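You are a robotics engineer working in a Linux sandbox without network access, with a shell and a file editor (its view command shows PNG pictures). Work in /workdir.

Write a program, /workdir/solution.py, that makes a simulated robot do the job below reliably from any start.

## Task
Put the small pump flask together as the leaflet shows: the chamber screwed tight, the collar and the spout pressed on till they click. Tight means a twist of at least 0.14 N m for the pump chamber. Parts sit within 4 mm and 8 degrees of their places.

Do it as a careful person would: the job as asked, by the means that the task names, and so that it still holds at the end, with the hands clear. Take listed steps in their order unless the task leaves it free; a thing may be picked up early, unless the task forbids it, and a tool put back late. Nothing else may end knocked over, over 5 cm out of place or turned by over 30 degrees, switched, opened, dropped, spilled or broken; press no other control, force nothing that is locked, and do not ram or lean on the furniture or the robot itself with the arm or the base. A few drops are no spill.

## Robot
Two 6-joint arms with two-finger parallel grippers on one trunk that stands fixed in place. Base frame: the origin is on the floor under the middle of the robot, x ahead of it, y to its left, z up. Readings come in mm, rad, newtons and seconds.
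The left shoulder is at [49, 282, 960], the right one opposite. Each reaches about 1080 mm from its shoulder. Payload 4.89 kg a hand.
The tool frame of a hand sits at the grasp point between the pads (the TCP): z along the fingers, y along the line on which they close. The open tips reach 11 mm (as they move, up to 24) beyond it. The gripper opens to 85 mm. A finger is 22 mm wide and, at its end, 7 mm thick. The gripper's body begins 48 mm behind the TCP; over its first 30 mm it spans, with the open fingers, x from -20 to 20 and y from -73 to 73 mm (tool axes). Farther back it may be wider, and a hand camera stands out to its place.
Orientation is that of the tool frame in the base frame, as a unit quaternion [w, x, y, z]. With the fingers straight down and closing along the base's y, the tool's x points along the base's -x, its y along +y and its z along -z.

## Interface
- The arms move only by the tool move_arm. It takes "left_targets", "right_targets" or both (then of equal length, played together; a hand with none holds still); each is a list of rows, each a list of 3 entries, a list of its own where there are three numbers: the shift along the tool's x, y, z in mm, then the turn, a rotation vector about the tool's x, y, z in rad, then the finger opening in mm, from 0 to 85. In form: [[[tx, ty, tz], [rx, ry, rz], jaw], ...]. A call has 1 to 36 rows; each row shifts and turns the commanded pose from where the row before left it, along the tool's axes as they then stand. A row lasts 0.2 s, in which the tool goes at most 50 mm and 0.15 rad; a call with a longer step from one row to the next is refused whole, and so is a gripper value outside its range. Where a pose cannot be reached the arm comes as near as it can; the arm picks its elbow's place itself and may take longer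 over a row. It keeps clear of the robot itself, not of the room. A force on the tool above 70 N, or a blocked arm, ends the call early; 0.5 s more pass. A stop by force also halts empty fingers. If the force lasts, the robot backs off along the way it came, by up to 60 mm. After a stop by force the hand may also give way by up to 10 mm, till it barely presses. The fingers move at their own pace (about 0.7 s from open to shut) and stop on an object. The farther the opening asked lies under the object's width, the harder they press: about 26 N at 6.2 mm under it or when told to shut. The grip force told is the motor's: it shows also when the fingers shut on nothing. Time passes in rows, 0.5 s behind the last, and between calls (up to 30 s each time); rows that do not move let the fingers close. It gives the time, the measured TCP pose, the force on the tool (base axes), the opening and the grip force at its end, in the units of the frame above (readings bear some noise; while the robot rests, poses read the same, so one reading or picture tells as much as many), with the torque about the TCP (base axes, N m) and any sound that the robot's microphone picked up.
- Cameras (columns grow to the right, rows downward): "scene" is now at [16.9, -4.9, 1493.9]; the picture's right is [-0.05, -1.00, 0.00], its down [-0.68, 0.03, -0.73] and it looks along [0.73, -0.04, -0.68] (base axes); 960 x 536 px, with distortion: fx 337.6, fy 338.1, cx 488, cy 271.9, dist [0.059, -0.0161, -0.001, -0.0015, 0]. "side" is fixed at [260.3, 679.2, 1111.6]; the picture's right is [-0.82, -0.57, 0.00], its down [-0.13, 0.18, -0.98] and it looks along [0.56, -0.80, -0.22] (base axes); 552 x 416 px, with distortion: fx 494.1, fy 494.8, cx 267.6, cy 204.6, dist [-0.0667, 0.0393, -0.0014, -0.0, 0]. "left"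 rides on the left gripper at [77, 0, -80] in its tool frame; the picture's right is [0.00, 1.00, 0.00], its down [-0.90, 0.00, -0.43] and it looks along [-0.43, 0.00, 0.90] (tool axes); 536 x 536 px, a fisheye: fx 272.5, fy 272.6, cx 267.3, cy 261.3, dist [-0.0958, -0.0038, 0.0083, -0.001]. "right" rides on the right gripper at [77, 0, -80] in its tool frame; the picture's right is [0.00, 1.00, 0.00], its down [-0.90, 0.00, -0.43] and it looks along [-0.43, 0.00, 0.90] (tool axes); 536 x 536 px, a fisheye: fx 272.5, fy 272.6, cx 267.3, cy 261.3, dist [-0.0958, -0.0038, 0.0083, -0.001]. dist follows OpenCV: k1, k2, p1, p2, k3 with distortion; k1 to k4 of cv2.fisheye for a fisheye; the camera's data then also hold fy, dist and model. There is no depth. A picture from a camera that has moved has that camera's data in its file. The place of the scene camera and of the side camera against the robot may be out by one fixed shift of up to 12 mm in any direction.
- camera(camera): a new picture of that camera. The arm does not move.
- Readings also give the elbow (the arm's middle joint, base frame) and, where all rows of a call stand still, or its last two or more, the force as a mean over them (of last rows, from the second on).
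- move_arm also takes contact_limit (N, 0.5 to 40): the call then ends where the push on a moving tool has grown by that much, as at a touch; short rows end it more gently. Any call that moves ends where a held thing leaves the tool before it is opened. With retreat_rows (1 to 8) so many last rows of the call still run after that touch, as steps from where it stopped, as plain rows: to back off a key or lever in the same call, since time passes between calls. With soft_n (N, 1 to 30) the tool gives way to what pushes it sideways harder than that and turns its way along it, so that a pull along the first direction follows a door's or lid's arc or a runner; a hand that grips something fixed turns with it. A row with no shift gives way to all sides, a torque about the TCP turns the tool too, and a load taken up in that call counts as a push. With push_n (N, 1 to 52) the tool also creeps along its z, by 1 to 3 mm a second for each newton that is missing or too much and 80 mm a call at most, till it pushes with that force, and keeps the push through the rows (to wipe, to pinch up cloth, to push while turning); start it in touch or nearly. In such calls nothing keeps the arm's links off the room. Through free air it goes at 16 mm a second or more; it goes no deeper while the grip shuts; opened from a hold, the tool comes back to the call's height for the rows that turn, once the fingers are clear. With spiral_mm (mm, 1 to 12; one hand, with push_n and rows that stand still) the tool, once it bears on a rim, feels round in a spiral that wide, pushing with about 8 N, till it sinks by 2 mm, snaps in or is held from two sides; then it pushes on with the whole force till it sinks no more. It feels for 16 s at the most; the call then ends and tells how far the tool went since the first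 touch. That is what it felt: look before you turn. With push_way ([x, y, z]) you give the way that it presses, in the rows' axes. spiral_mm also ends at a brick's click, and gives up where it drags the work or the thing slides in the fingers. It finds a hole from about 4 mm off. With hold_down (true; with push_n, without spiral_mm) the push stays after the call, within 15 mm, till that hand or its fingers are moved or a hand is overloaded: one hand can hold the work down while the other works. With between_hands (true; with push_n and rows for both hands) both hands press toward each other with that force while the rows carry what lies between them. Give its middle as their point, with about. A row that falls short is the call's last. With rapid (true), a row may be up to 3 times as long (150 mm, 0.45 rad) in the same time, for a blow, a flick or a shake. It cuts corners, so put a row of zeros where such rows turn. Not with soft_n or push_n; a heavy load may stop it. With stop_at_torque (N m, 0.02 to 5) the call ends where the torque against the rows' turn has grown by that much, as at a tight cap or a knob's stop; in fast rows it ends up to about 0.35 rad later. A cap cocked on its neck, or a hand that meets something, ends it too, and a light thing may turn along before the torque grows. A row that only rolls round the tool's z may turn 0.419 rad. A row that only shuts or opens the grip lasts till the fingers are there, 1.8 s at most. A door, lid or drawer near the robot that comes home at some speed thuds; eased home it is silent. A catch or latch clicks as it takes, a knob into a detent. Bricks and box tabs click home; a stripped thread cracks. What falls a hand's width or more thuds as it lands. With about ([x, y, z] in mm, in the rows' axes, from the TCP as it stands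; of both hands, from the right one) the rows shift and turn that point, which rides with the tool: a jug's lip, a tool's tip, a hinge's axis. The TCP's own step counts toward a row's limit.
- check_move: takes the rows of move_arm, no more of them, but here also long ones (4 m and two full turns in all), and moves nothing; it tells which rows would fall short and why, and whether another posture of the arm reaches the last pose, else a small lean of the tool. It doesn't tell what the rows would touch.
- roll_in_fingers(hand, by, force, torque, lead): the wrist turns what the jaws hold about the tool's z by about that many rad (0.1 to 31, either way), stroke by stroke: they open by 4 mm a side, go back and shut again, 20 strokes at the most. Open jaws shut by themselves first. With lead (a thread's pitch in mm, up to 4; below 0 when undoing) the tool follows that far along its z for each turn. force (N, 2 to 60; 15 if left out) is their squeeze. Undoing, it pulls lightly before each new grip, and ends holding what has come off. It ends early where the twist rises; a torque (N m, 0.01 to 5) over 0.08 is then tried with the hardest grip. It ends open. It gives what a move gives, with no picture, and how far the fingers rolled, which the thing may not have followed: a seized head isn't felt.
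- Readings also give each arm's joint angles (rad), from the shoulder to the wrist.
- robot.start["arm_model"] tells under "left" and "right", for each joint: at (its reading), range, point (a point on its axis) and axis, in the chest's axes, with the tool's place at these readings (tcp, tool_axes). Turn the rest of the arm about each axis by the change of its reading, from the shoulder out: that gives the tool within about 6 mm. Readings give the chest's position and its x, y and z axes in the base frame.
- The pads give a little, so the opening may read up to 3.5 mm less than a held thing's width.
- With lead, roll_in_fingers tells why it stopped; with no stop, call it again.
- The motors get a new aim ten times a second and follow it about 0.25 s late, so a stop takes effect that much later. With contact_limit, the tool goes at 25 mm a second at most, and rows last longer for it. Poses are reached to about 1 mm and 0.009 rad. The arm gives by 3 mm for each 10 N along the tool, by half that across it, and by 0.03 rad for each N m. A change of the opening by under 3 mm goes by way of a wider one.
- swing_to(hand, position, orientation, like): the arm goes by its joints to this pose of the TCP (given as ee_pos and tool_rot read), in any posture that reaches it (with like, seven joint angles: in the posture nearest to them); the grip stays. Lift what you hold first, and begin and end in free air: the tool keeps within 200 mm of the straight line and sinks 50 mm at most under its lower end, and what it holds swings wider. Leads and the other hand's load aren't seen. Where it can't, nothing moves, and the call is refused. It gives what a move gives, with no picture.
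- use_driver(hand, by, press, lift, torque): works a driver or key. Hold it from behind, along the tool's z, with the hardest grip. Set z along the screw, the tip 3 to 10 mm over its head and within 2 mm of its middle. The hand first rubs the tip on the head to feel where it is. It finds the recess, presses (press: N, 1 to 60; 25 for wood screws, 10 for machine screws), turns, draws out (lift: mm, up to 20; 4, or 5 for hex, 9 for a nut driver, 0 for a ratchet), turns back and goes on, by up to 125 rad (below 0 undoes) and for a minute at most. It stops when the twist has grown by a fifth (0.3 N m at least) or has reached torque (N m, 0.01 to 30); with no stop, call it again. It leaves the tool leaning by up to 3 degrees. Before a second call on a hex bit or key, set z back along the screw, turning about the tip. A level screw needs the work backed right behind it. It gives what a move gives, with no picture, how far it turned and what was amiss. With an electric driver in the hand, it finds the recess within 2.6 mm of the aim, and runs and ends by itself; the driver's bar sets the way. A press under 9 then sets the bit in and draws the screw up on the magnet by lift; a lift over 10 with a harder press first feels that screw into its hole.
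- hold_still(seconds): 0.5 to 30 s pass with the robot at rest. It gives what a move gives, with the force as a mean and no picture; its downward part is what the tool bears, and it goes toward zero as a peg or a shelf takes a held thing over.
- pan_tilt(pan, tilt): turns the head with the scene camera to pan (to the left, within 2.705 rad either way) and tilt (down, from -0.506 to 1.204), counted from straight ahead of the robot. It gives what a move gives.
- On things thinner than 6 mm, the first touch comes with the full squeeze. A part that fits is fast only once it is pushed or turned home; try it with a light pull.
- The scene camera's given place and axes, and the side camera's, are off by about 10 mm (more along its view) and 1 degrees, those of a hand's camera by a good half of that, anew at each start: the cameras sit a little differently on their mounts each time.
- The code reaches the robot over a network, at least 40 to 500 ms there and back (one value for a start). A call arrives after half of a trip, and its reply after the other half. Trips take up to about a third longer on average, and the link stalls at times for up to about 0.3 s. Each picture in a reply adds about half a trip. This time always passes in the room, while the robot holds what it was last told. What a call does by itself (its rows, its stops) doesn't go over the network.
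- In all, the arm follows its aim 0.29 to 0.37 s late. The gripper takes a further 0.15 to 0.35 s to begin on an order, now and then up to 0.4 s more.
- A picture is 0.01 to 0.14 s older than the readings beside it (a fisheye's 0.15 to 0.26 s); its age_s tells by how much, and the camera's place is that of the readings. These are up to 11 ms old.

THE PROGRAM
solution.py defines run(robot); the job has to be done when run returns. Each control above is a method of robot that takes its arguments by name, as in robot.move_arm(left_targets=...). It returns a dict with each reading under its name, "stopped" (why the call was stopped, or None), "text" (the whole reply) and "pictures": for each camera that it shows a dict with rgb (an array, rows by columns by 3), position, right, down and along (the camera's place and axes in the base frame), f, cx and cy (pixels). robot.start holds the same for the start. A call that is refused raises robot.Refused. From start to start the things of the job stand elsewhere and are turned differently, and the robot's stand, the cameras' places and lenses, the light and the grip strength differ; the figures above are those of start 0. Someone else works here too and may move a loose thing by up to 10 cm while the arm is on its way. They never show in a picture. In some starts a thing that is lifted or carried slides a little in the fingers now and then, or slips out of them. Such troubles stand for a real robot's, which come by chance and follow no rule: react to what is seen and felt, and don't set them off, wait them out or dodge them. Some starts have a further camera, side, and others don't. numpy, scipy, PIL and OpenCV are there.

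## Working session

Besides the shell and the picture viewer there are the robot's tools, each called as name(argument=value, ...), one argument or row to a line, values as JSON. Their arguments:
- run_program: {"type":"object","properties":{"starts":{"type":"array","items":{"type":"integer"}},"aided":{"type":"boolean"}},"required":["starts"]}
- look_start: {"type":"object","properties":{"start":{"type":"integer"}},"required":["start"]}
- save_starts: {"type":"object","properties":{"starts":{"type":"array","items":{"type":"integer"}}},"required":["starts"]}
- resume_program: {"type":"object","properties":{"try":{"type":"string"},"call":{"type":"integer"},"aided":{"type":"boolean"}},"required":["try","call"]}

Start 0 reads:
clock: 0.0
left_ee_pos: [646.6, 239.8, 1059.1]
left_tool_rot: [0.0, 0.0, 1.0, 0.0]
left_ft_force: [-0.5, 0.5, 0.7]
left_torque: [0.0, 0.02, 0.01]
left_gripper_width: 84.9
left_grip_force: 0.1
left_joint angles: [0.077, 0.269, 0.0, 1.478, 1.747, 1.571, 0.077]
left_elbow: [170.9, 404.8, 1369.3]
right_ee_pos: [550.7, -263.7, 1076.5]
right_tool_rot: [0.0, 0.0, 1.0, 0.0]
right_ft_force: [0.3, 0.5, 0.1]
right_torque: [0.0, 0.0, 0.0]
right_gripper_width: 85.3
right_grip_force: 0.1
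right_joint angles: [0.045, 0.026, 0.0, 1.714, 1.74, 1.571, 0.045]
right_elbow: [70.7, -412.4, 1384.4]
chest position: [0.1, 0.1, 959.7]
chest axes: [[1.0, -0.0004, 0.0], [0.0004, 1.0, 0.0], [0.0, 0.0, 1.0]]
head pan, tilt: [-0.047, 0.747]
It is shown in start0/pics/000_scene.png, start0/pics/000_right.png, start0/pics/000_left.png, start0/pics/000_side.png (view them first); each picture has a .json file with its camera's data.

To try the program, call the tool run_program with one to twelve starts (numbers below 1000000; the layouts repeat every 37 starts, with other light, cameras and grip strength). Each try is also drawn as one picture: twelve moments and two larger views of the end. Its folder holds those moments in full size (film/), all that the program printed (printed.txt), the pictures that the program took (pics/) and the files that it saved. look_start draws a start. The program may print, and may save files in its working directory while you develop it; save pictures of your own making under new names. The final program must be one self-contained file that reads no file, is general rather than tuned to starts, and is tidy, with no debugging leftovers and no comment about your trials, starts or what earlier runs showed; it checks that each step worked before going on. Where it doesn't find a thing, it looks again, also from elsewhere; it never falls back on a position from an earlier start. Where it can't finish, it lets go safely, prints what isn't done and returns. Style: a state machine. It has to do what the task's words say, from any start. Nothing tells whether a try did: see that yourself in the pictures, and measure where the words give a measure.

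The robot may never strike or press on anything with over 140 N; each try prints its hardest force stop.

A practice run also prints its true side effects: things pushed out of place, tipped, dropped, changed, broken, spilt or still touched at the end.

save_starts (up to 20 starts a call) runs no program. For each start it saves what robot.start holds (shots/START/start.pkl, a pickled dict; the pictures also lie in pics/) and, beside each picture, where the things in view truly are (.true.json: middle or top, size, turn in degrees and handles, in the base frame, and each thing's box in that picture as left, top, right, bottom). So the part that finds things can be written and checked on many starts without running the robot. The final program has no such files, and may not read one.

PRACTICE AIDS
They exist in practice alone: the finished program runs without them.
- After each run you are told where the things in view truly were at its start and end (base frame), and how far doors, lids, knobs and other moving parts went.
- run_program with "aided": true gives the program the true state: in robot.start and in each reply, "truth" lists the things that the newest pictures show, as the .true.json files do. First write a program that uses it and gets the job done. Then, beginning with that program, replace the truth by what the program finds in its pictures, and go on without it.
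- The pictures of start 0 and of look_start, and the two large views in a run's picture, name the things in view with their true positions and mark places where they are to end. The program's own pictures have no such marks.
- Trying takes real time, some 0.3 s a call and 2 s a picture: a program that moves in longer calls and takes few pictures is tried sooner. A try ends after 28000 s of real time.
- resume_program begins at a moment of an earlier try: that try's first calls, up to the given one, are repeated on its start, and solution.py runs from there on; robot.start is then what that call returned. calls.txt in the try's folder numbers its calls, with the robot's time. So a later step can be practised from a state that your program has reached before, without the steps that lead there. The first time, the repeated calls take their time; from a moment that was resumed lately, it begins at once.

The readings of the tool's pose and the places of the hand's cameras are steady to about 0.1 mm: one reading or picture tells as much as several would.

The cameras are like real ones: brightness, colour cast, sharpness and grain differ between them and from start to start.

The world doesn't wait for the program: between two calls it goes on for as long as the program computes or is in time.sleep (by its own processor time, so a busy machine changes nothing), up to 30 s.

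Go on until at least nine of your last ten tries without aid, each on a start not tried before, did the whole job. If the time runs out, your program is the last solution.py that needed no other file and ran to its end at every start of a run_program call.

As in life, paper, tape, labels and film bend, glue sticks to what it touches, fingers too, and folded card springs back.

```bash
cd /workdir; ls -laR . | head -50; cat start0/pics/*.json; nproc; free -g; python3 -c "import cv2,scipy,numpy,PIL;print(cv2.__version__,scipy.__version__,numpy.__version__,PIL.__version__)"
```

```text
.:
total 16
drwxr-xr-x  4 agent agent 4096 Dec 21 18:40 .
drwxr-xr-x 22 root  root  4096 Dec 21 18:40 ..
drwxr-xr-x  2 agent agent 4096 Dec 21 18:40 pics
drwxr-xr-x  3 agent agent 4096 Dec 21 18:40 start0

./pics:
total 8
drwxr-xr-x 2 agent agent 4096 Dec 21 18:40 .
drwxr-xr-x 4 agent agent 4096 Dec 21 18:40 ..

./start0:
total 12
drwxr-xr-x 3 agent agent 4096 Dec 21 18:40 .
drwxr-xr-x 4 agent agent 4096 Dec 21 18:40 ..
drwxr-xr-x 2 agent agent 4096 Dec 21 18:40 pics

./start0/pics:
total 1588
drwxr-xr-x 2 agent agent   4096 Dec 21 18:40 .
drwxr-xr-x 3 agent agent   4096 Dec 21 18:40 ..
-rw-r--r-- 1 agent agent    269 Jan  1  1970 000_left.json
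-rw-r--r-- 1 agent agent 332190 Jan  1  1970 000_left.png
-rw-r--r-- 1 agent agent    271 Jan  1  1970 000_right.json
-rw-r--r-- 1 agent agent 344321 Jan  1  1970 000_right.png
-rw-r--r-- 1 agent agent    271 Jan  1  1970 000_scene.json
-rw-r--r-- 1 agent agent 608617 Jan  1  1970 000_scene.png
-rw-r--r-- 1 agent agent    274 Jan  1  1970 000_side.json
-rw-r--r-- 1 agent agent 305271 Jan  1  1970 000_side.png
{"position": [571.0, 239.8, 1139.0], "right": [0.0005, 1.0, 0.0004], "down": [0.9017, -0.0006, 0.4323], "along": [0.4323, 0.0002, -0.9017], "f": 272.5, "cx": 267.3, "cy": 261.3, "fy": 272.6, "dist": [-0.0958, -0.0038, 0.0083, -0.001], "model": "fisheye", "age_s": 0.21}{"position": [473.8, -263.1, 1156.7], "right": [0.0004, 1.0, 0.0003], "down": [0.9019, -0.0004, 0.4321], "along": [0.4321, 0.0001, -0.9019], "f": 272.5, "cx": 267.3, "cy": 261.3, "fy": 272.6, "dist": [-0.0958, -0.0038, 0.0083, -0.001], "model": "fisheye", "age_s": 0.238}{"position": [16.9, -4.9, 1493.9], "right": [-0.048, -0.9988, 0.0], "down": [-0.678, 0.0326, -0.7343], "along": [0.7335, -0.0352, -0.6788], "f": 337.6, "cx": 488.0, "cy": 271.9, "fy": 338.1, "dist": [0.059, -0.0161, -0.001, -0.0015, 0], "model": "radial", "age_s": 0.022}{"position": [260.3, 679.2, 1111.6], "right": [-0.8203, -0.5719, 0.0], "down": [-0.1252, 0.1796, -0.9757], "along": [0.5581, -0.8004, -0.2189], "f": 494.1, "cx": 267.6, "cy": 204.6, "fy": 494.8, "dist": [-0.0667, 0.0393, -0.0014, -0.0, 0], "model": "radial", "age_s": 0.025}2
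               total        used        free      shared  buff/cache   available
Mem:               3           0           3           0           0           3
Swap:              0           0           0
4.12.0 1.16.1 2.3.5 12.3.0
```

View /workdir/start0/pics/000_scene.png

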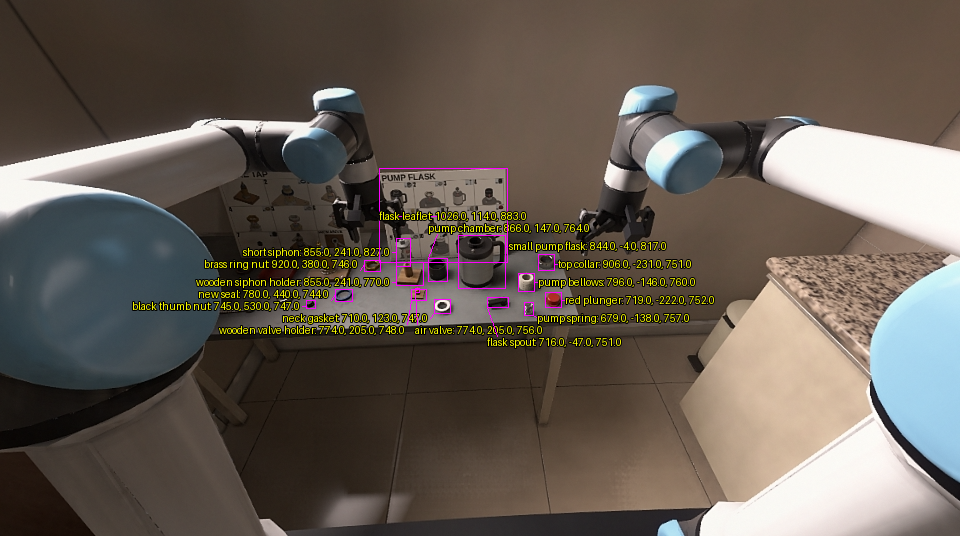

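View /workdir/start0/pics/000_right.png

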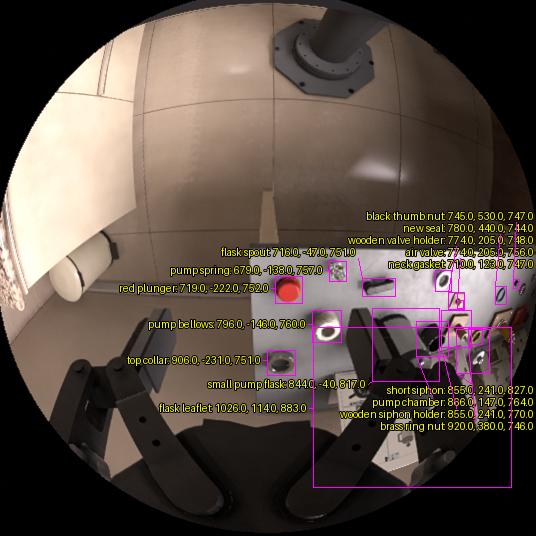

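View /workdir/start0/pics/000_left.png

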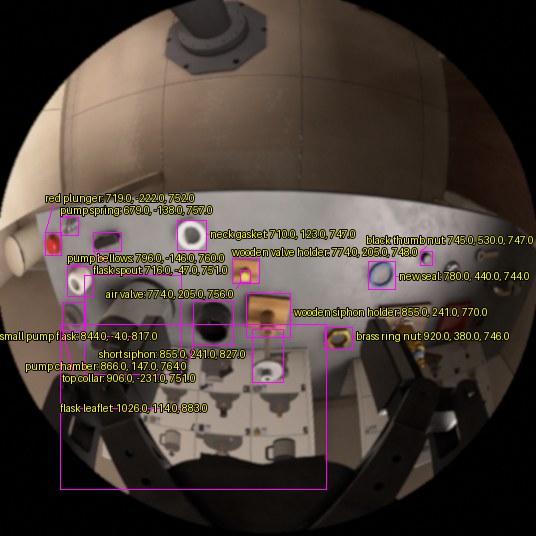

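View /workdir/start0/pics/000_side.png

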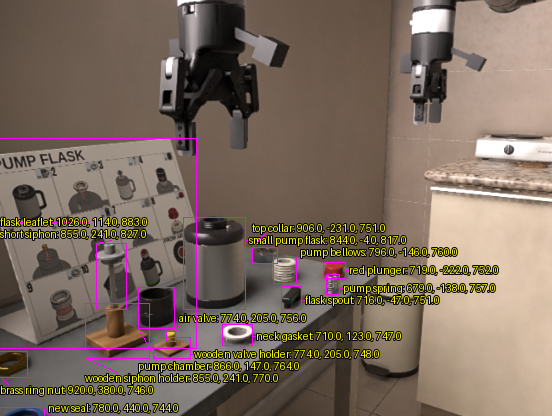

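save_starts(
  starts=[0,1,2,3,4,5,6,7,8,9,10,11,12,13,14,15,16,17,18,19],
)

```text
shots/0: start.pkl, pics/000_scene.true.json, pics/000_right.true.json, pics/000_left.true.json, pics/000_side.true.json
shots/1: start.pkl, pics/000_scene.true.json, pics/000_right.true.json, pics/000_left.true.json, pics/000_side.true.json
shots/2: start.pkl, pics/000_scene.true.json, pics/000_right.true.json, pics/000_left.true.json, pics/000_side.true.json
shots/3: start.pkl, pics/000_scene.true.json, pics/000_right.true.json, pics/000_left.true.json, pics/000_side.true.json
shots/4: start.pkl, pics/000_scene.true.json, pics/000_right.true.json, pics/000_left.true.json, pics/000_side.true.json
shots/5: start.pkl, pics/000_scene.true.json, pics/000_right.true.json, pics/000_left.true.json, pics/000_side.true.json
shots/6: start.pkl, pics/000_scene.true.json, pics/000_right.true.json, pics/000_left.true.json, pics/000_side.true.json
shots/7: start.pkl, pics/000_scene.true.json, pics/000_right.true.json, pics/000_left.true.json, pics/000_side.true.json
shots/8: start.pkl, pics/000_scene.true.json, pics/000_right.true.json, pics/000_left.true.json, pics/000_side.true.json
shots/9: start.pkl, pics/000_scene.true.json, pics/000_right.true.json, pics/000_left.true.json, pics/000_side.true.json
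shots/10: start.pkl, pics/000_scene.true.json, pics/000_right.true.json, pics/000_left.true.json, pics/000_side.true.json
shots/11: start.pkl, pics/000_scene.true.json, pics/000_right.true.json, pics/000_left.true.json, pics/000_side.true.json
shots/12: start.pkl, pics/000_scene.true.json, pics/000_right.true.json, pics/000_left.true.json, pics/000_side.true.json
shots/13: start.pkl, pics/000_scene.true.json, pics/000_right.true.json, pics/000_left.true.json, pics/000_side.true.json
shots/14: start.pkl, pics/000_scene.true.json, pics/000_right.true.json, pics/000_left.true.json, pics/000_side.true.json
shots/15: start.pkl, pics/000_scene.true.json, pics/000_right.true.json, pics/000_left.true.json, pics/000_side.true.json
shots/16: start.pkl, pics/000_scene.true.json, pics/000_right.true.json, pics/000_left.true.json, pics/000_side.true.json
shots/17: start.pkl, pics/000_scene.true.json, pics/000_right.true.json, pics/000_left.true.json, pics/000_side.true.json
shots/18: start.pkl, pics/000_scene.true.json, pics/000_right.true.json, pics/000_left.true.json, pics/000_side.true.json
shots/19: start.pkl, pics/000_scene.true.json, pics/000_right.true.json, pics/000_left.true.json, pics/000_side.true.json
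```

```bash
cd /workdir; ls -R shots | head -40; cat shots/0/pics/*scene*.true.json; ls pics | head
```

```text
shots:
0
1
10
11
12
13
14
15
16
17
18
19
2
3
4
5
6
7
8
9

shots/0:
pics
start.pkl

shots/0/pics:
000_left.json
000_left.png
000_left.true.json
000_right.json
000_right.png
000_right.true.json
000_scene.json
000_scene.png
000_scene.true.json
000_side.json
000_side.png
000_side.true.json

{"time_s": 0.0, "things": [{"name": "small pump flask", "centre": [844.0, -4.0, 817.0], "size": [149.0, 112.0, 154.0], "yaw": -101.0, "tilt": 0, "foot_top_z": [740.0, 894.0], "box": [458, 235, 505, 288]}, {"name": "neck gasket", "centre": [710.0, 123.0, 747.0], "size": [48.0, 48.0, 14.0], "yaw": -116.0, "tilt": 0, "foot_top_z": [740.0, 754.0], "box": [434, 299, 450, 313]}, {"name": "short siphon", "centre": [855.0, 241.0, 827.0], "size": [42.0, 42.0, 146.0], "yaw": -97.0, "tilt": 0, "foot_top_z": [754.0, 900.0], "box": [396, 238, 410, 266]}, {"name": "air valve", "centre": [774.0, 205.0, 756.0], "size": [14.0, 14.0, 19.0], "yaw": -95.0, "tilt": 0, "foot_top_z": [747.0, 766.0], "box": [415, 288, 419, 292]}, {"name": "pump spring", "centre": [679.0, -138.0, 757.0], "size": [24.0, 24.0, 35.0], "yaw": -105.0, "tilt": 0, "foot_top_z": [740.0, 775.0], "box": [524, 302, 533, 315]}, {"name": "pump bellows", "centre": [796.0, -146.0, 760.0], "size": [49.0, 49.0, 40.0], "yaw": -105.0, "tilt": 0, "foot_top_z": [740.0, 780.0], "box": [518, 273, 534, 291]}, {"name": "red plunger", "centre": [719.0, -222.0, 752.0], "size": [48.0, 48.0, 24.0], "yaw": -112.0, "tilt": 0, "foot_top_z": [740.0, 764.0], "box": [545, 292, 561, 307]}, {"name": "pump chamber", "centre": [866.0, 147.0, 764.0], "size": [58.0, 58.0, 49.0], "yaw": -83.0, "tilt": 0, "foot_top_z": [740.0, 789.0], "box": [428, 258, 447, 281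]}, {"name": "top collar", "centre": [906.0, -231.0, 751.0], "size": [58.0, 58.0, 22.0], "yaw": -118.0, "tilt": 0, "foot_top_z": [740.0, 762.0], "box": [538, 254, 554, 270]}, {"name": "flask spout", "centre": [716.0, -47.0, 751.0], "size": [21.0, 62.0, 22.0], "yaw": -168.0, "tilt": 0, "foot_top_z": [740.0, 762.0], "box": [487, 297, 508, 307]}, {"name": "wooden valve holder", "centre": [774.0, 205.0, 748.0], "size": [40.0, 40.0, 16.0], "yaw": -95.0, "tilt": 0, "foot_top_z": [740.0, 756.0], "box": [411, 289, 426, 300]}, {"name": "wooden siphon holder", "centre": [855.0, 241.0, 770.0], "size": [70.0, 70.0, 60.0], "yaw": -97.0, "tilt": 0, "foot_top_z": [740.0, 800.0], "box": [396, 262, 423, 285]}, {"name": "new seal", "centre": [780.0, 440.0, 744.0], "size": [50.0, 50.0, 9.0], "yaw": 180.0, "tilt": 0, "foot_top_z": [740.0, 749.0], "box": [335, 289, 352, 301]}, {"name": "black thumb nut", "centre": [745.0, 530.0, 747.0], "size": [21.0, 21.0, 14.0], "yaw": 180.0, "tilt": 0, "foot_top_z": [740.0, 754.0], "box": [306, 300, 315, 308]}, {"name": "brass ring nut", "centre": [920.0, 380.0, 746.0], "size": [45.0, 52.0, 12.0], "yaw": 180.0, "tilt": 0, "foot_top_z": [740.0, 752.0], "box": [364, 260, 380, 271]}, {"name": "flask leaflet", "centre": [1026.0, 114.0, 883.0], "size": [420.0, 145.0, 287.0], "yaw": -87.0, "tilt": 0, "foot_top_z": [740.0, 1027.0], "box": [379, 168, 507, 262]}]}
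```

```bash
cd /workdir; cat > /tmp/a.py <<'E'
import json,glob,pickle
for s in range(20):
    th={}
    for f in glob.glob(f'shots/{s}/pics/*.true.json'):
        for t in json.load(open(f))['things']: th[t['name']]=t
    print('---',s)
    if s<4:
      for n,t in sorted(th.items()): print('  ',n,t['centre'],t['size'],t['yaw'],t['foot_top_z'],{k:v for k,v in t.items() if k not in('name','centre','size','yaw','tilt','foot_top_z','box')})
    else:
      print('; '.join(f"{n.split()[-1]} {[int(x) for x in t['centre']]} {int(t['yaw'])}" for n,t in sorted(th.items())))
d=pickle.load(open('shots/0/start.pkl','rb'))
for k,v in d.items():
    if k!='pictures': print(k,':',v)
print({k:(v if k!='rgb' else v.shape) for k,v in d['pictures']['left'].items()})
E
python3 /tmp/a.py
```

```text
--- 0
   air valve [774.0, 205.0, 756.0] [14.0, 14.0, 19.0] -95.0 [747.0, 766.0] {}
   black thumb nut [745.0, 530.0, 747.0] [21.0, 21.0, 14.0] 180.0 [740.0, 754.0] {}
   brass ring nut [920.0, 380.0, 746.0] [45.0, 52.0, 12.0] 180.0 [740.0, 752.0] {}
   flask leaflet [1026.0, 114.0, 883.0] [420.0, 145.0, 287.0] -87.0 [740.0, 1027.0] {}
   flask spout [716.0, -47.0, 751.0] [21.0, 62.0, 22.0] -168.0 [740.0, 762.0] {}
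   neck gasket [710.0, 123.0, 747.0] [48.0, 48.0, 14.0] -116.0 [740.0, 754.0] {}
   new seal [780.0, 440.0, 744.0] [50.0, 50.0, 9.0] 180.0 [740.0, 749.0] {}
   pump bellows [796.0, -146.0, 760.0] [49.0, 49.0, 40.0] -105.0 [740.0, 780.0] {}
   pump chamber [866.0, 147.0, 764.0] [58.0, 58.0, 49.0] -83.0 [740.0, 789.0] {}
   pump spring [679.0, -138.0, 757.0] [24.0, 24.0, 35.0] -105.0 [740.0, 775.0] {}
   red plunger [719.0, -222.0, 752.0] [48.0, 48.0, 24.0] -112.0 [740.0, 764.0] {}
   short siphon [855.0, 241.0, 827.0] [42.0, 42.0, 146.0] -97.0 [754.0, 900.0] {}
   small pump flask [844.0, -4.0, 817.0] [149.0, 112.0, 154.0] -101.0 [740.0, 894.0] {}
   top collar [906.0, -231.0, 751.0] [58.0, 58.0, 22.0] -118.0 [740.0, 762.0] {}
   wooden siphon holder [855.0, 241.0, 770.0] [70.0, 70.0, 60.0] -97.0 [740.0, 800.0] {}
   wooden valve holder [774.0, 205.0, 748.0] [40.0, 40.0, 16.0] -95.0 [740.0, 756.0] {}
--- 1
   air valve [693.0, 185.0, 756.0] [14.0, 14.0, 19.0] -84.0 [747.0, 766.0] {}
   flask spout [703.0, 9.0, 751.0] [21.0, 62.0, 22.0] -151.0 [740.0, 762.0] {}
   neck gasket [745.0, 95.0, 747.0] [48.0, 48.0, 14.0] -123.0 [740.0, 754.0] {}
   pump bellows [807.0, -150.0, 760.0] [49.0, 49.0, 40.0] -89.0 [740.0, 780.0] {}
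   pump chamber [832.0, 137.0, 764.0] [58.0, 58.0, 49.0] -93.0 [740.0, 789.0] {}
   pump spring [712.0, -88.0, 757.0] [24.0, 24.0, 35.0] -61.0 [740.0, 775.0] {}
   red plunger [736.0, -224.0, 752.0] [48.0, 48.0, 24.0] -88.0 [740.0, 764.0] {}
   short siphon [867.0, 223.0, 827.0] [42.0, 42.0, 146.0] -84.0 [754.0, 900.0] {}
   small pump flask [873.0, -5.0, 817.0] [149.0, 112.0, 154.0] -99.0 [740.0, 894.0] {}
   top collar [897.0, -198.0, 751.0] [58.0, 58.0, 22.0] -54.0 [740.0, 762.0] {}
   wooden valve holder [693.0, 185.0, 748.0] [40.0, 40.0, 16.0] -84.0 [740.0, 756.0] {}
--- 2
   air valve [743.0, 235.0, 756.0] [14.0, 14.0, 19.0] -87.0 [747.0, 766.0] {}
   flask spout [707.0, 23.0, 751.0] [21.0, 62.0, 22.0] -159.0 [740.0, 762.0] {}
   neck gasket [707.0, 100.0, 747.0] [48.0, 48.0, 14.0] -98.0 [740.0, 754.0] {}
   pump bellows [836.0, -156.0, 760.0] [49.0, 49.0, 40.0] -100.0 [740.0, 780.0] {}
   pump chamber [851.0, 166.0, 764.0] [58.0, 58.0, 49.0] -124.0 [740.0, 789.0] {}
   pump spring [818.0, -229.0, 757.0] [24.0, 24.0, 35.0] -72.0 [740.0, 775.0] {}
   red plunger [729.0, -225.0, 752.0] [48.0, 48.0, 24.0] -75.0 [740.0, 764.0] {}
   short siphon [840.0, 269.0, 827.0] [42.0, 42.0, 146.0] -88.0 [754.0, 900.0] {}
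   small pump flask [819.0, -9.0, 817.0] [149.0, 112.0, 154.0] -79.0 [740.0, 894.0] {}
   top collar [948.0, -175.0, 751.0] [58.0, 58.0, 22.0] -94.0 [740.0, 762.0] {}
   wooden valve holder [743.0, 235.0, 748.0] [40.0, 40.0, 16.0] -87.0 [740.0, 756.0] {}
--- 3
   air valve [749.0, 207.0, 756.0] [14.0, 14.0, 19.0] -106.0 [747.0, 766.0] {}
   flask spout [698.0, 5.0, 751.0] [21.0, 62.0, 22.0] -153.0 [740.0, 762.0] {}
   neck gasket [764.0, 109.0, 747.0] [48.0, 48.0, 14.0] -89.0 [740.0, 754.0] {}
   pump bellows [854.0, -132.0, 760.0] [49.0, 49.0, 40.0] -93.0 [740.0, 780.0] {}
   pump chamber [904.0, 154.0, 764.0] [58.0, 58.0, 49.0] -76.0 [740.0, 789.0] {}
   pump spring [695.0, -94.0, 757.0] [24.0, 24.0, 35.0] -60.0 [740.0, 775.0] {}
   red plunger [700.0, -227.0, 752.0] [48.0, 48.0, 24.0] -92.0 [740.0, 764.0] {}
   short siphon [875.0, 263.0, 827.0] [42.0, 42.0, 146.0] -65.0 [754.0, 900.0] {}
   small pump flask [815.0, -12.0, 817.0] [149.0, 112.0, 154.0] -97.0 [740.0, 894.0] {}
   top collar [875.0, -208.0, 751.0] [58.0, 58.0, 22.0] -92.0 [740.0, 762.0] {}
   wooden valve holder [749.0, 207.0, 748.0] [40.0, 40.0, 16.0] -106.0 [740.0, 756.0] {}
--- 4
valve [728, 245, 756] -100; spout [695, -25, 751] -172; gasket [743, 55, 747] -75; bellows [811, -139, 760] -81; chamber [871, 129, 764] -112; spring [743, -126, 757] -60; plunger [705, -206, 752] -125; siphon [840, 227, 827] -82; flask [869, -2, 817] -88; collar [920, -200, 751] -108; holder [728, 245, 748] -100
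--- 5
valve [708, 228, 756] -120; spout [692, 34, 751] -174; gasket [706, 122, 747] -76; bellows [811, -168, 760] -59; chamber [866, 120, 764] -100; spring [710, -126, 757] -99; plunger [702, -211, 752] -79; siphon [868, 229, 827] -122; flask [813, -14, 817] -92; collar [916, -196, 751] -81; holder [708, 228, 748] -120
--- 6
valve [782, 201, 756] -111; nut [745, 530, 747] 180; nut [920, 380, 746] 180; spout [717, -44, 751] -141; gasket [744, 107, 747] -66; seal [780, 440, 744] 180; bellows [809, -141, 760] -83; chamber [873, 163, 764] -110; spring [695, -157, 757] -80; plunger [736, -242, 752] -106; siphon [878, 261, 827] -105; flask [868, 3, 817] -85; collar [907, -133, 751] -86; holder [878, 261, 770] -105; holder [782, 201, 748] -111
--- 7
valve [712, 250, 756] -102; spout [782, -12, 751] -168; gasket [718, 8, 747] -108; bellows [847, -149, 760] -73; chamber [899, 130, 764] -84; spring [729, -109, 757] -97; plunger [769, -209, 752] -71; siphon [895, 232, 827] -102; flask [899, -6, 817] -101; collar [938, -197, 751] -85; holder [712, 250, 748] -102
--- 8
valve [736, 220, 756] -76; nut [745, 530, 747] 180; spout [694, -65, 751] 172; gasket [707, 95, 747] -101; seal [780, 440, 744] 180; bellows [826, -153, 760] -80; chamber [862, 141, 764] -116; spring [746, -53, 757] -90; plunger [736, -214, 752] -119; siphon [886, 278, 827] -108; flask [860, -2, 817] -80; collar [923, -173, 751] -104; holder [886, 278, 770] -108; holder [736, 220, 748] -76
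--- 9
valve [682, 199, 756] -88; spout [717, -28, 751] -153; gasket [725, 75, 747] -109; seal [780, 440, 744] 180; bellows [788, -128, 760] -99; chamber [818, 130, 764] -95; spring [729, -106, 757] -107; plunger [749, -212, 752] -81; siphon [832, 247, 827] -74; flask [882, -6, 817] -94; collar [918, -193, 751] -122; holder [832, 247, 770] -74; holder [682, 199, 748] -88
--- 10
valve [740, 208, 756] -124; spout [716, -16, 751] -153; gasket [723, 119, 747] -120; bellows [793, -135, 760] -99; chamber [863, 129, 764] -106; spring [710, -151, 757] -91; plunger [769, -234, 752] -119; siphon [834, 253, 827] -122; flask [843, -8, 817] -87; collar [860, -225, 751] -88; holder [740, 208, 748] -124
--- 11
valve [762, 200, 756] -78; spout [692, 39, 751] -168; gasket [705, 126, 747] -70; bellows [805, -143, 760] -74; chamber [848, 147, 764] -73; spring [720, -64, 757] -71; plunger [704, -202, 752] -88; siphon [848, 259, 827] -67; flask [823, -9, 817] -81; collar [860, -223, 751] -102; holder [762, 200, 748] -78
--- 12
valve [772, 240, 756] -89; spout [722, -58, 751] 153; gasket [747, 70, 747] -68; bellows [822, -132, 760] -94; chamber [856, 130, 764] -93; spring [755, -137, 757] -82; plunger [772, -209, 752] -101; siphon [878, 220, 827] -102; flask [866, -1, 817] -103; collar [938, -163, 751] -94
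--- 13
valve [729, 192, 756] -103; spout [748, 6, 751] 179; gasket [695, 84, 747] -109; bellows [866, -135, 760] -78; chamber [885, 133, 764] -95; spring [748, -92, 757] -73; plunger [767, -247, 752] -97; siphon [883, 260, 827] -108; flask [864, -1, 817] -85; collar [894, -229, 751] -94; holder [729, 192, 748] -103
--- 14
valve [726, 213, 756] -69; spout [716, 37, 751] -140; gasket [689, 137, 747] -92; bellows [816, -152, 760] -85; chamber [843, 126, 764] -84; spring [686, -150, 757] -63; plunger [702, -219, 752] -98; siphon [876, 227, 827] -71; flask [840, -10, 817] -103; collar [857, -236, 751] -81; holder [876, 227, 770] -71; holder [726, 213, 748] -69
--- 15
valve [726, 204, 756] -72; spout [687, 41, 751] -159; gasket [696, 120, 747] -86; bellows [830, -145, 760] -106; chamber [860, 121, 764] -112; spring [729, -59, 757] -74; plunger [722, -198, 752] -103; siphon [856, 273, 827] -93; flask [819, -8, 817] -89; collar [917, -218, 751] -119; holder [856, 273, 770] -93; holder [726, 204, 748] -72
--- 16
valve [705, 210, 756] -100; spout [737, -38, 751] -168; gasket [719, 143, 747] -79; bellows [866, -147, 760] -91; chamber [824, 159, 764] -114; spring [808, -192, 757] -100; plunger [710, -204, 752] -119; siphon [863, 254, 827] -79; flask [838, -7, 817] -83; collar [908, -233, 751] -83; holder [705, 210, 748] -100
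--- 17
valve [747, 255, 756] -92; spout [698, 11, 751] 176; gasket [720, 126, 747] -101; bellows [840, -136, 760] -85; chamber [864, 135, 764] -83; spring [705, -117, 757] -74; plunger [707, -198, 752] -109; siphon [847, 259, 827] -110; flask [834, -9, 817] -101; collar [841, -216, 751] -101; holder [747, 255, 748] -92
--- 18
valve [789, 187, 756] -85; spout [711, -5, 751] 178; gasket [776, 71, 747] -83; seal [780, 440, 744] 180; bellows [822, -169, 760] -103; chamber [883, 138, 764] -126; spring [785, -103, 757] -106; plunger [747, -239, 752] -108; siphon [876, 250, 827] -104; flask [887, 1, 817] -83; collar [903, -231, 751] -95; holder [876, 250, 770] -104; holder [789, 187, 748] -85
--- 19
valve [700, 201, 756] -113; spout [703, -5, 751] 172; gasket [755, 74, 747] -95; bellows [825, -182, 760] -74; chamber [853, 131, 764] -56; spring [721, -144, 757] -62; plunger [743, -233, 752] -61; siphon [856, 257, 827] -124; flask [872, -5, 817] -84; collar [953, -212, 751] -121; holder [700, 201, 748] -113
stopped : None
text : clock: 0.0
left_ee_pos: [646.6, 239.8, 1059.1]
left_tool_rot: [0.0, 0.0, 1.0, 0.0]
left_ft_force: [-0.5, 0.5, 0.7]
left_torque: [0.0, 0.02, 0.01]
left_gripper_width: 84.9
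left_grip_force: 0.1
left_joint angles: [0.077, 0.269, 0.0, 1.478, 1.747, 1.571, 0.077]
left_elbow: [170.9, 404.8, 1369.3]
right_ee_pos: [550.7, -263.7, 1076.5]
right_tool_rot: [0.0, 0.0, 1.0, 0.0]
right_ft_force: [0.3, 0.5, 0.1]
right_torque: [0.0, 0.0, 0.0]
right_gripper_width: 85.3
right_grip_force: 0.1
right_joint angles: [0.045, 0.026, 0.0, 1.714, 1.74, 1.571, 0.045]
right_elbow: [70.7, -412.4, 1384.4]
chest position: [0.1, 0.1, 959.7]
chest axes: [[1.0, -0.0004, 0.0], [0.0004, 1.0, 0.0], [0.0, 0.0, 1.0]]
head pan, tilt: [-0.047, 0.747]
clock : 0.0
left_ee_pos : [646.6, 239.8, 1059.1]
left_tool_rot : [0.0, 0.0, 1.0, 0.0]
left_ft_force : [-0.5, 0.5, 0.7]
left_torque : [0.0, 0.02, 0.01]
left_gripper_width : 84.9
left_grip_force : 0.1
left_joint angles : [0.077, 0.269, 0.0, 1.478, 1.747, 1.571, 0.077]
left_elbow : [170.9, 404.8, 1369.3]
right_ee_pos : [550.7, -263.7, 1076.5]
right_tool_rot : [0.0, 0.0, 1.0, 0.0]
right_ft_force : [0.3, 0.5, 0.1]
right_torque : [0.0, 0.0, 0.0]
right_gripper_width : 85.3
right_grip_force : 0.1
right_joint angles : [0.045, 0.026, 0.0, 1.714, 1.74, 1.571, 0.045]
right_elbow : [70.7, -412.4, 1384.4]
chest position : [0.1, 0.1, 959.7]
chest axes : [[1.0, -0.0004, 0.0], [0.0004, 1.0, 0.0], [0.0, 0.0, 1.0]]
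head pan, tilt : [-0.047, 0.747]
arm_model : {'left': {'at': [0.07732, 0.26826, 0.0, 1.47899, 1.74742, 1.5708, 0.07697], 'range': [[-2.96706, 2.96706], [-1.65806, 1.95477], [0.0, 0.0], [0.03491, 2.86234], [-1.15192, 4.76475], [-2.96706, 2.96706], [-3.05433, 3.05433]], 'point': [[60.0, 420.0, 0.0], [49.3, 282.4, 0.0], [49.3, 282.4, 0.0], [171.8, 404.3, 409.8], [556.5, 374.5, 341.0], [546.7, 247.9, 341.0], [646.4, 240.2, 241.0]], 'axis': [[0.0, 0.0, -1.0], [0.0772, 0.997, 0.0], [0.0, 0.0, 0.0], [0.0772, 0.997, 0.0], [-0.0772, -0.997, 0.0], [0.997, -0.0772, 0.0001], [-0.0001, 0.0001, 1.0]], 'slides': [False, False, False, False, False, False, False], 'tcp': [646.4, 240.1, 98.9], 'tool_axes': [[-1.0, 0.0004, -0.0001], [0.0004, 1.0, -0.0001], [0.0001, -0.0001, -1.0]]}, 'right': {'at': [0.04573, 0.02635, 0.0, 1.71409, 1.74044, 1.5708, 0.04625], 'range': [[-2.96706, 2.96706], [-1.65806, 1.95477], [0.0, 0.0], [0.03491, 2.86234], [-1.15192, 4.76475], [-2.96706, 2.96706], [-3.05433, 3.05433]], 'point': [[60.0, -420.0, 0.0], [53.7, -282.1, 0.0], [53.7, -282.1, 0.0], [70.9, -412.5, 424.9], [456.9, -394.8, 358.7], [451.0, -268.0, 358.7], [550.9, -263.4, 258.7]], 'axis': [[0.0, 0.0, 1.0], [-0.0458, 0.999, 0.0], [0.0, 0.0, 0.0], [-0.0458, 0.999, 0.0], [0.0458, -0.999, 0.0], [-0.999, -0.0458, 0.0], [0.0, 0.0, -1.0]], 'slides': [False, False, False, False, False, False, False], 'tcp': [550.9, -263.4, 116.6], 'tool_axes': [[-1.0, 0.0005, 0.0], [0.0005, 1.0, 0.0], [0.0, 0.0, -1.0]]}}
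{'position': array([ 571. ,  239.8, 1139. ]), 'right': array([5.e-04, 1.e+00, 4.e-04]), 'down': array([ 9.017e-01, -6.000e-04,  4.323e-01]), 'along': array([ 4.323e-01,  2.000e-04, -9.017e-01]), 'f': 272.5, 'cx': 267.3, 'cy': 261.3, 'fy': 272.6, 'dist': array([-0.0958, -0.0038,  0.0083, -0.001 ]), 'model': 'fisheye', 'age_s': 0.21, 'rgb': (536, 536, 3)}
```

```bash
cd /workdir; mkdir -p v; cat > /tmp/a.py <<'E'
import cv2,numpy as np,pickle
ims=[]
for s in range(12):
    d=pickle.load(open(f'shots/{s}/start.pkl','rb'))
    im=d['pictures']['scene']['rgb'][:,:,::-1]
    ims.append(cv2.resize(im,(640,357),interpolation=cv2.INTER_AREA))
    print(s,d['left_ee_pos'],d['right_ee_pos'],d['left_tool_rot'],d['right_tool_rot'],d['chest position'],d['chest axes'],d['head pan, tilt'],d['pictures']['scene']['position'],d['pictures']['left']['f'],d['pictures']['left']['rgb'].shape, d['pictures']['scene']['f'])
cv2.imwrite('v/a.png',np.vstack([np.hstack(ims[i*3:i*3+3]) for i in range(4)]))
E
python3 /tmp/a.py
```

```text
0 [646.6, 239.8, 1059.1] [550.7, -263.7, 1076.5] [0.0, 0.0, 1.0, 0.0] [0.0, 0.0, 1.0, 0.0] [0.1, 0.1, 959.7] [[1.0, -0.0004, 0.0], [0.0004, 1.0, 0.0], [0.0, 0.0, 1.0]] [-0.047, 0.747] [  16.9   -4.9 1493.9] 272.5 (536, 536, 3) 337.6
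1 [514.2, 223.2, 1121.5] [610.6, -245.8, 1078.5] [0.0, 0.0, 1.0, 0.0] [0.0, 0.0, 1.0, 0.0] [-0.1, 0.1, 960.0] [[1.0, -0.0004, 0.0], [0.0004, 1.0, 0.0], [0.0, 0.0, 1.0]] [-0.058, 0.728] [  17.9   -6.  1495.8] 272.5 (536, 536, 3) 360.3
2 [542.8, 140.8, 1100.9] [510.4, -231.4, 1137.4] [0.0, 0.0, 1.0, 0.0] [0.0, 0.0, 1.0, 0.0] [0.0, -0.0, 959.9] [[1.0, -0.0004, 0.0], [0.0004, 1.0, 0.0], [0.0, 0.0, 1.0]] [-0.054, 0.731] [  17.7   -5.6 1495.4] 272.5 (536, 536, 3) 358.0
3 [540.8, 147.6, 1089.3] [591.4, -284.6, 1107.6] [0.0, 0.0, 1.0, 0.0] [0.0, 0.001, 1.0, 0.0] [0.0, 0.0, 960.0] [[1.0, -0.0004, 0.0], [0.0004, 1.0, 0.0], [0.0, 0.0, 1.0]] [0.091, 0.747] [  16.6    9.4 1493.9] 272.5 (536, 536, 3) 424.5
4 [536.1, 163.8, 1098.6] [629.7, -319.8, 1049.6] [0.0, 0.0, 1.0, 0.0] [0.0, 0.0, 1.0, 0.0] [-0.1, -0.0, 960.0] [[1.0, -0.0004, 0.0], [0.0004, 1.0, 0.0], [0.0, 0.0, 1.0]] [-0.138, 0.564] [  25.3  -15.5 1513.6] 272.5 (536, 536, 3) 391.0
5 [512.9, 226.5, 1116.0] [531.8, -283.3, 1102.2] [0.0, 0.0, 1.0, 0.0] [0.0, 0.001, 1.0, 0.0] [0.0, -0.1, 960.1] [[1.0, -0.0004, 0.0], [0.0004, 1.0, 0.0], [0.0, 0.0, 1.0]] [-0.068, 0.747] [  16.7   -7.  1493.8] 272.5 (536, 536, 3) 433.5
6 [647.2, 289.5, 1058.2] [622.4, -362.3, 1135.0] [0.0, 0.001, 1.0, 0.0] [0.001, 0.0, 1.0, -0.002] [-0.1, 0.1, 960.0] [[1.0, -0.0004, 0.0], [0.0004, 1.0, 0.0], [0.0, 0.0, 1.0]] [-0.002, 0.724] [ 1.8200e+01 -2.0000e-01  1.4961e+03] 272.5 (536, 536, 3) 399.9
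7 [538.5, 155.3, 1099.4] [626.5, -324.6, 1115.7] [0.0, 0.0, 1.0, 0.0] [0.0, 0.0, 1.0, 0.0] [-0.1, 0.0, 960.0] [[1.0, -0.0004, 0.0], [0.0004, 1.0, 0.0], [0.0, 0.0, 1.0]] [-0.089, 0.756] [  16.    -9.2 1492.9] 272.5 (536, 536, 3) 322.3
8 [627.9, 270.0, 1090.3] [592.7, -272.4, 1138.8] [0.0, 0.0, 1.0, 0.0] [0.0, 0.0, 1.0, 0.0] [-0.1, 0.1, 959.9] [[1.0, -0.0004, 0.0], [0.0004, 1.0, 0.0], [0.0, 0.0, 1.0]] [-0.024, 0.735] [  17.6   -2.5 1495. ] 272.5 (536, 536, 3) 338.4
9 [628.1, 204.7, 1092.1] [577.5, -264.1, 1149.9] [0.0, 0.0, 1.0, 0.0] [0.0, 0.0, 1.0, 0.0] [-0.1, -0.1, 960.0] [[1.0, -0.0004, 0.0], [0.0004, 1.0, 0.0], [0.0, 0.0, 1.0]] [0.066, 0.724] [  18.1    6.9 1496.2] 272.5 (536, 536, 3) 327.4
10 [537.1, 160.1, 1079.4] [642.8, -312.3, 1065.5] [0.0, 0.0, 1.0, 0.0] [0.0, 0.0, 1.0, 0.0] [0.0, 0.0, 960.0] [[1.0, -0.0004, 0.0], [0.0004, 1.0, 0.0], [0.0, 0.0, 1.0]] [-0.155, 0.62] [  22.5  -17.1 1507.4] 272.5 (536, 536, 3) 400.5
11 [560.3, 245.2, 1136.0] [508.1, -235.7, 1130.8] [0.0, 0.0, 1.0, 0.0] [0.0, 0.001, 1.0, 0.001] [0.1, -0.0, 960.1] [[1.0, -0.0004, 0.0], [0.0004, 1.0, 0.0], [0.0, 0.0, 1.0]] [0.084, 0.724] [  18.     8.6 1496.3] 272.5 (536, 536, 3) 347.7
```

View /workdir/v/a.png

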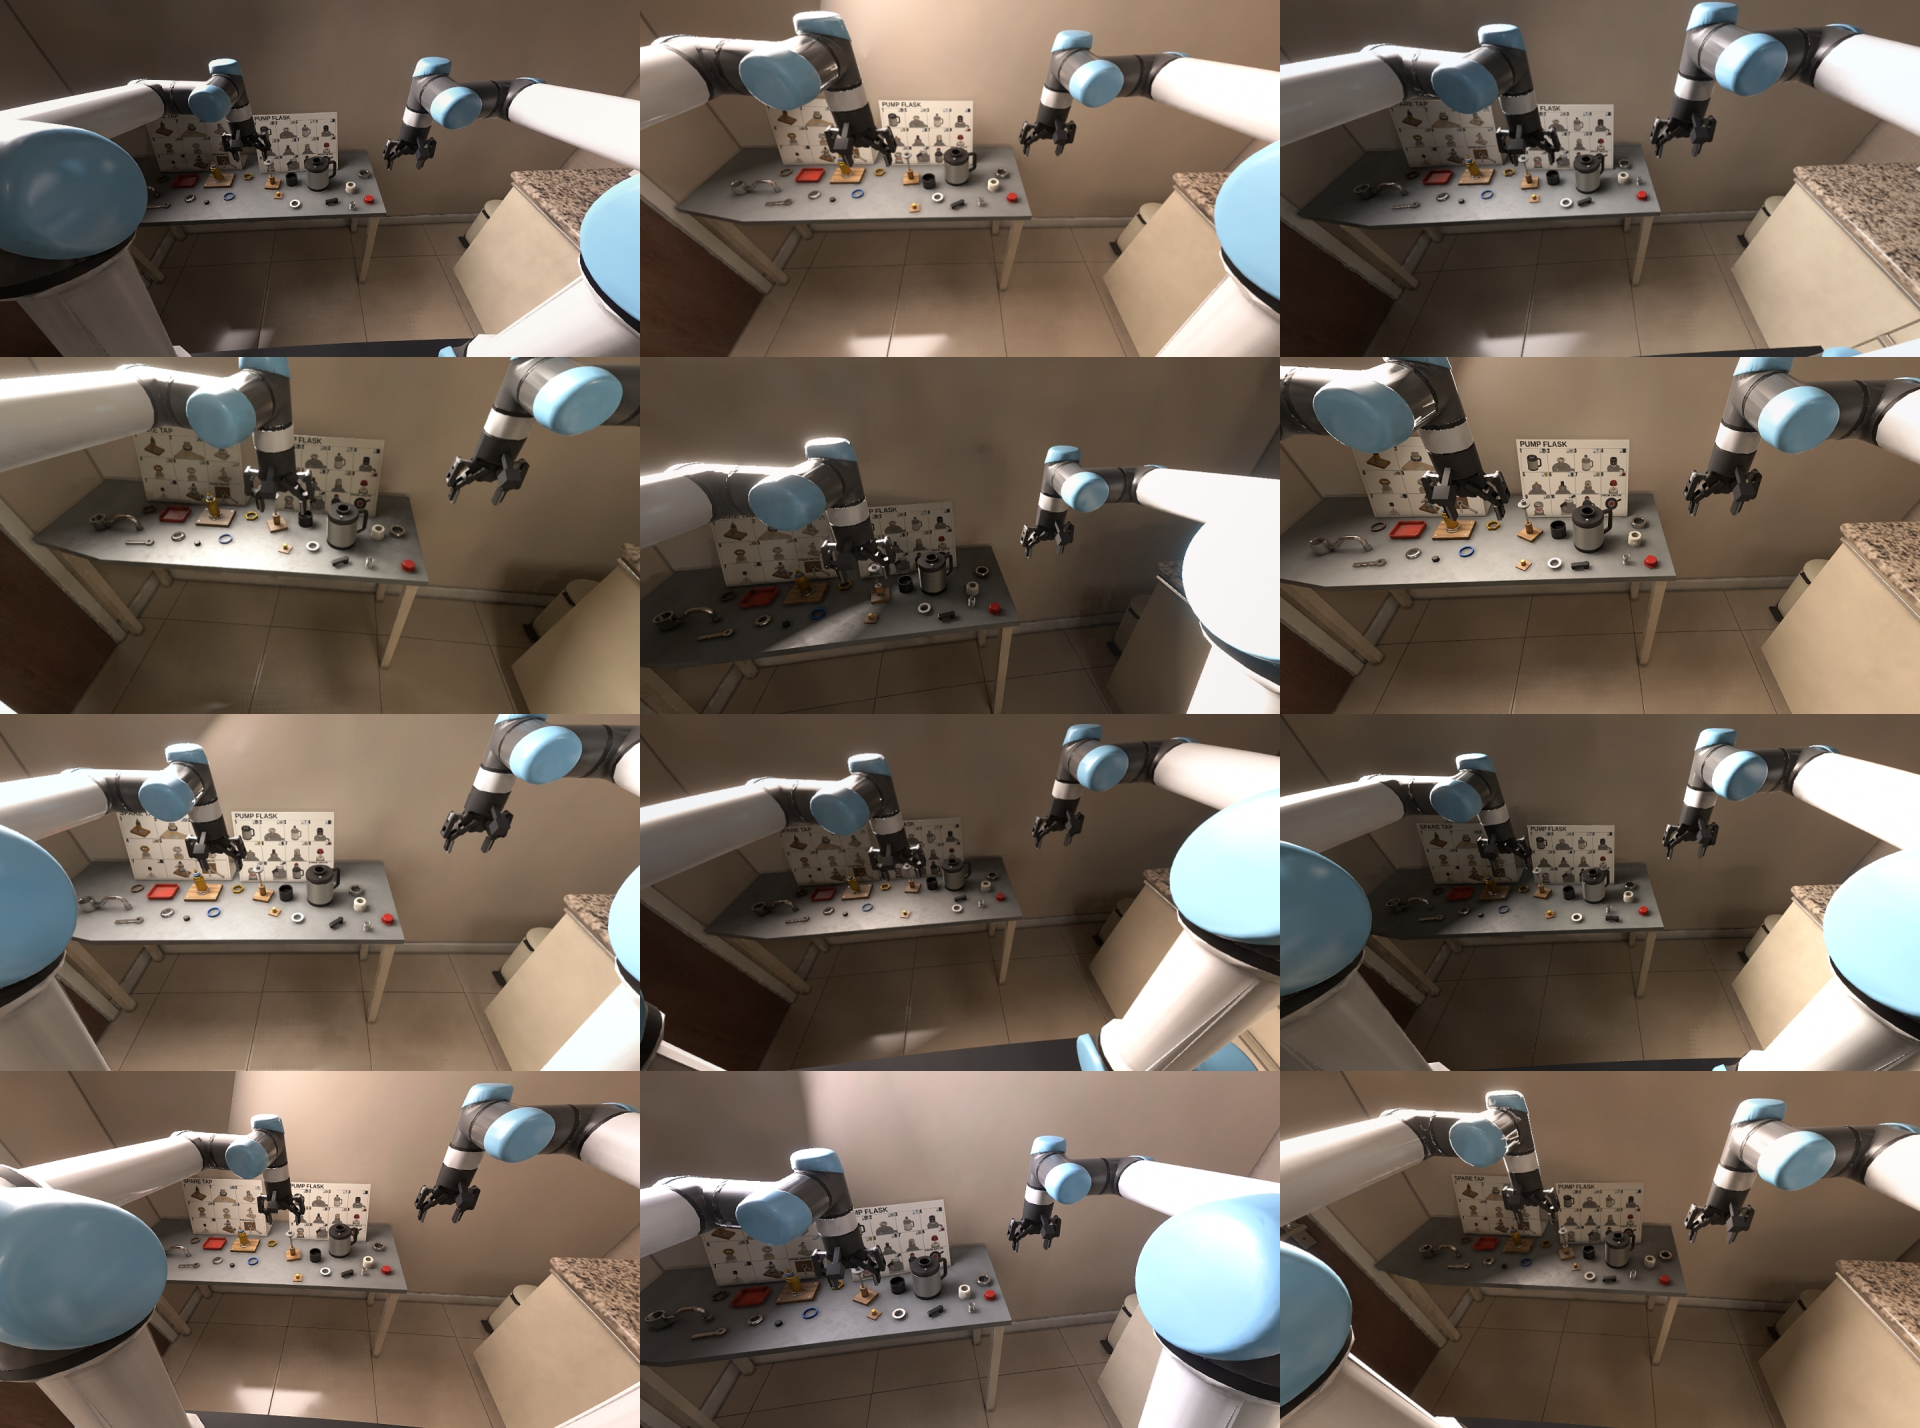

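```bash
cd /workdir; mkdir -p dev; cat > dev/base.py <<'E'
import math, json, pickle
import numpy as np, cv2
from scipy.spatial.transform import Rotation as Rot

DOWN = Rot.from_quat([0, 1, 0, 0])
def rot_of(q): return Rot.from_quat([q[1], q[2], q[3], q[0]])
def ori(yaw=0, pitch=0, roll=0):
    return Rot.from_euler('z', yaw, degrees=True) * Rot.from_euler('y', -pitch, degrees=True) * Rot.from_euler('x', roll, degrees=True) * DOWN

class Bot:
    def __init__(s, robot):
        s.robot = robot; s.r = dict(robot.start); s.n = 0
        s.jaw = {h: min(85, s.r[h + '_gripper_width']) for h in ('left', 'right')}
        s.truth = {}
        s.take(robot.start)
    def take(s, r):
        s.r.update(r); s.last = r
        t = r.get('truth')
        if t:
            for x in (t['things'] if isinstance(t, dict) and 'things' in t else t):
                if isinstance(x, dict): s.truth[x['name']] = x
        return r
    def pos(s, h): return np.array(s.r[h + '_ee_pos'], float)
    def rot(s, h): return rot_of(s.r[h + '_tool_rot'])
    def rows(s, p0, R0, p, R, jaw, step=45, turn=0.14):
        d = np.array(p, float) - p0; w = (R0.inv() * R).as_rotvec()
        n = max(1, math.ceil(np.linalg.norm(d) / step), math.ceil(np.linalg.norm(w) / turn))
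        out = []; Rk = R0
        for k in range(n):
            out.append([Rk.inv().apply(d / n).tolist(), (w / n).tolist(), float(jaw)])
            Rk = Rk * Rot.from_rotvec(w / n)
        return out
    def go(s, h, p, R=None, jaw=None, step=45, rest=0, **kw):
        if jaw is not None: s.jaw[h] = jaw
        R = s.rot(h) if R is None else R
        rows = s.rows(s.pos(h), s.rot(h), p, R, s.jaw[h], step) + [[[0,0,0],[0,0,0],float(s.jaw[h])]] * rest
        while rows:
            r = s.take(s.robot.move_arm(**{h + '_targets': rows[:36]}, **kw)); rows = rows[36:]
            if r['stopped']: break
        s.log(h, 'go %s' % np.round(p, 1))
        return r
    def log(s, h, what=''):
        r = s.r
        print(f"[{r['clock']:.1f}] {h} {what} -> {r[h+'_ee_pos']} F {r[h+'_ft_force']} T {r[h+'_torque']} w {r[h+'_gripper_width']} g {r[h+'_grip_force']} stop {s.last.get('stopped')} snd {s.last.get('sound')}")
    def snap(s, cam, name=None):
        r = s.take(s.robot.camera(camera=cam)); p = r['pictures'][cam]
        if name:
            cv2.imwrite(name + '.png', p['rgb'][:, :, ::-1])
            pickle.dump(dict(p, readings={k: v for k, v in s.r.items() if k not in ('pictures', 'arm_model')}), open(name + '.pkl', 'wb'))
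        return p
E
cat dev/base.py > solution.py; cat >> solution.py <<'E'
def run(robot):
    b = Bot(robot)
    print(robot.start.get('truth'))
    T = {k: np.array(v['centre']) for k, v in b.truth.items()}
    r = b.go('left', [850, 230, 1060], ori(0, 38))
    print(r.keys(), r['text'], r['pictures'].keys())
    i = 0
    for y in (260, 160, 60, -30):
        b.go('left', [990, y, 990], ori(0, 45), rest=1); b.snap('left', f'leaf{i}'); i += 1
    for y in (-30, 60, 160, 260):
        b.go('left', [960, y, 940], ori(0, 25), rest=1); b.snap('left', f'leaf{i}'); i += 1
    b.go('left', [800, 300, 1050], ori(0, 0))
E
```

```text
(no output)
```

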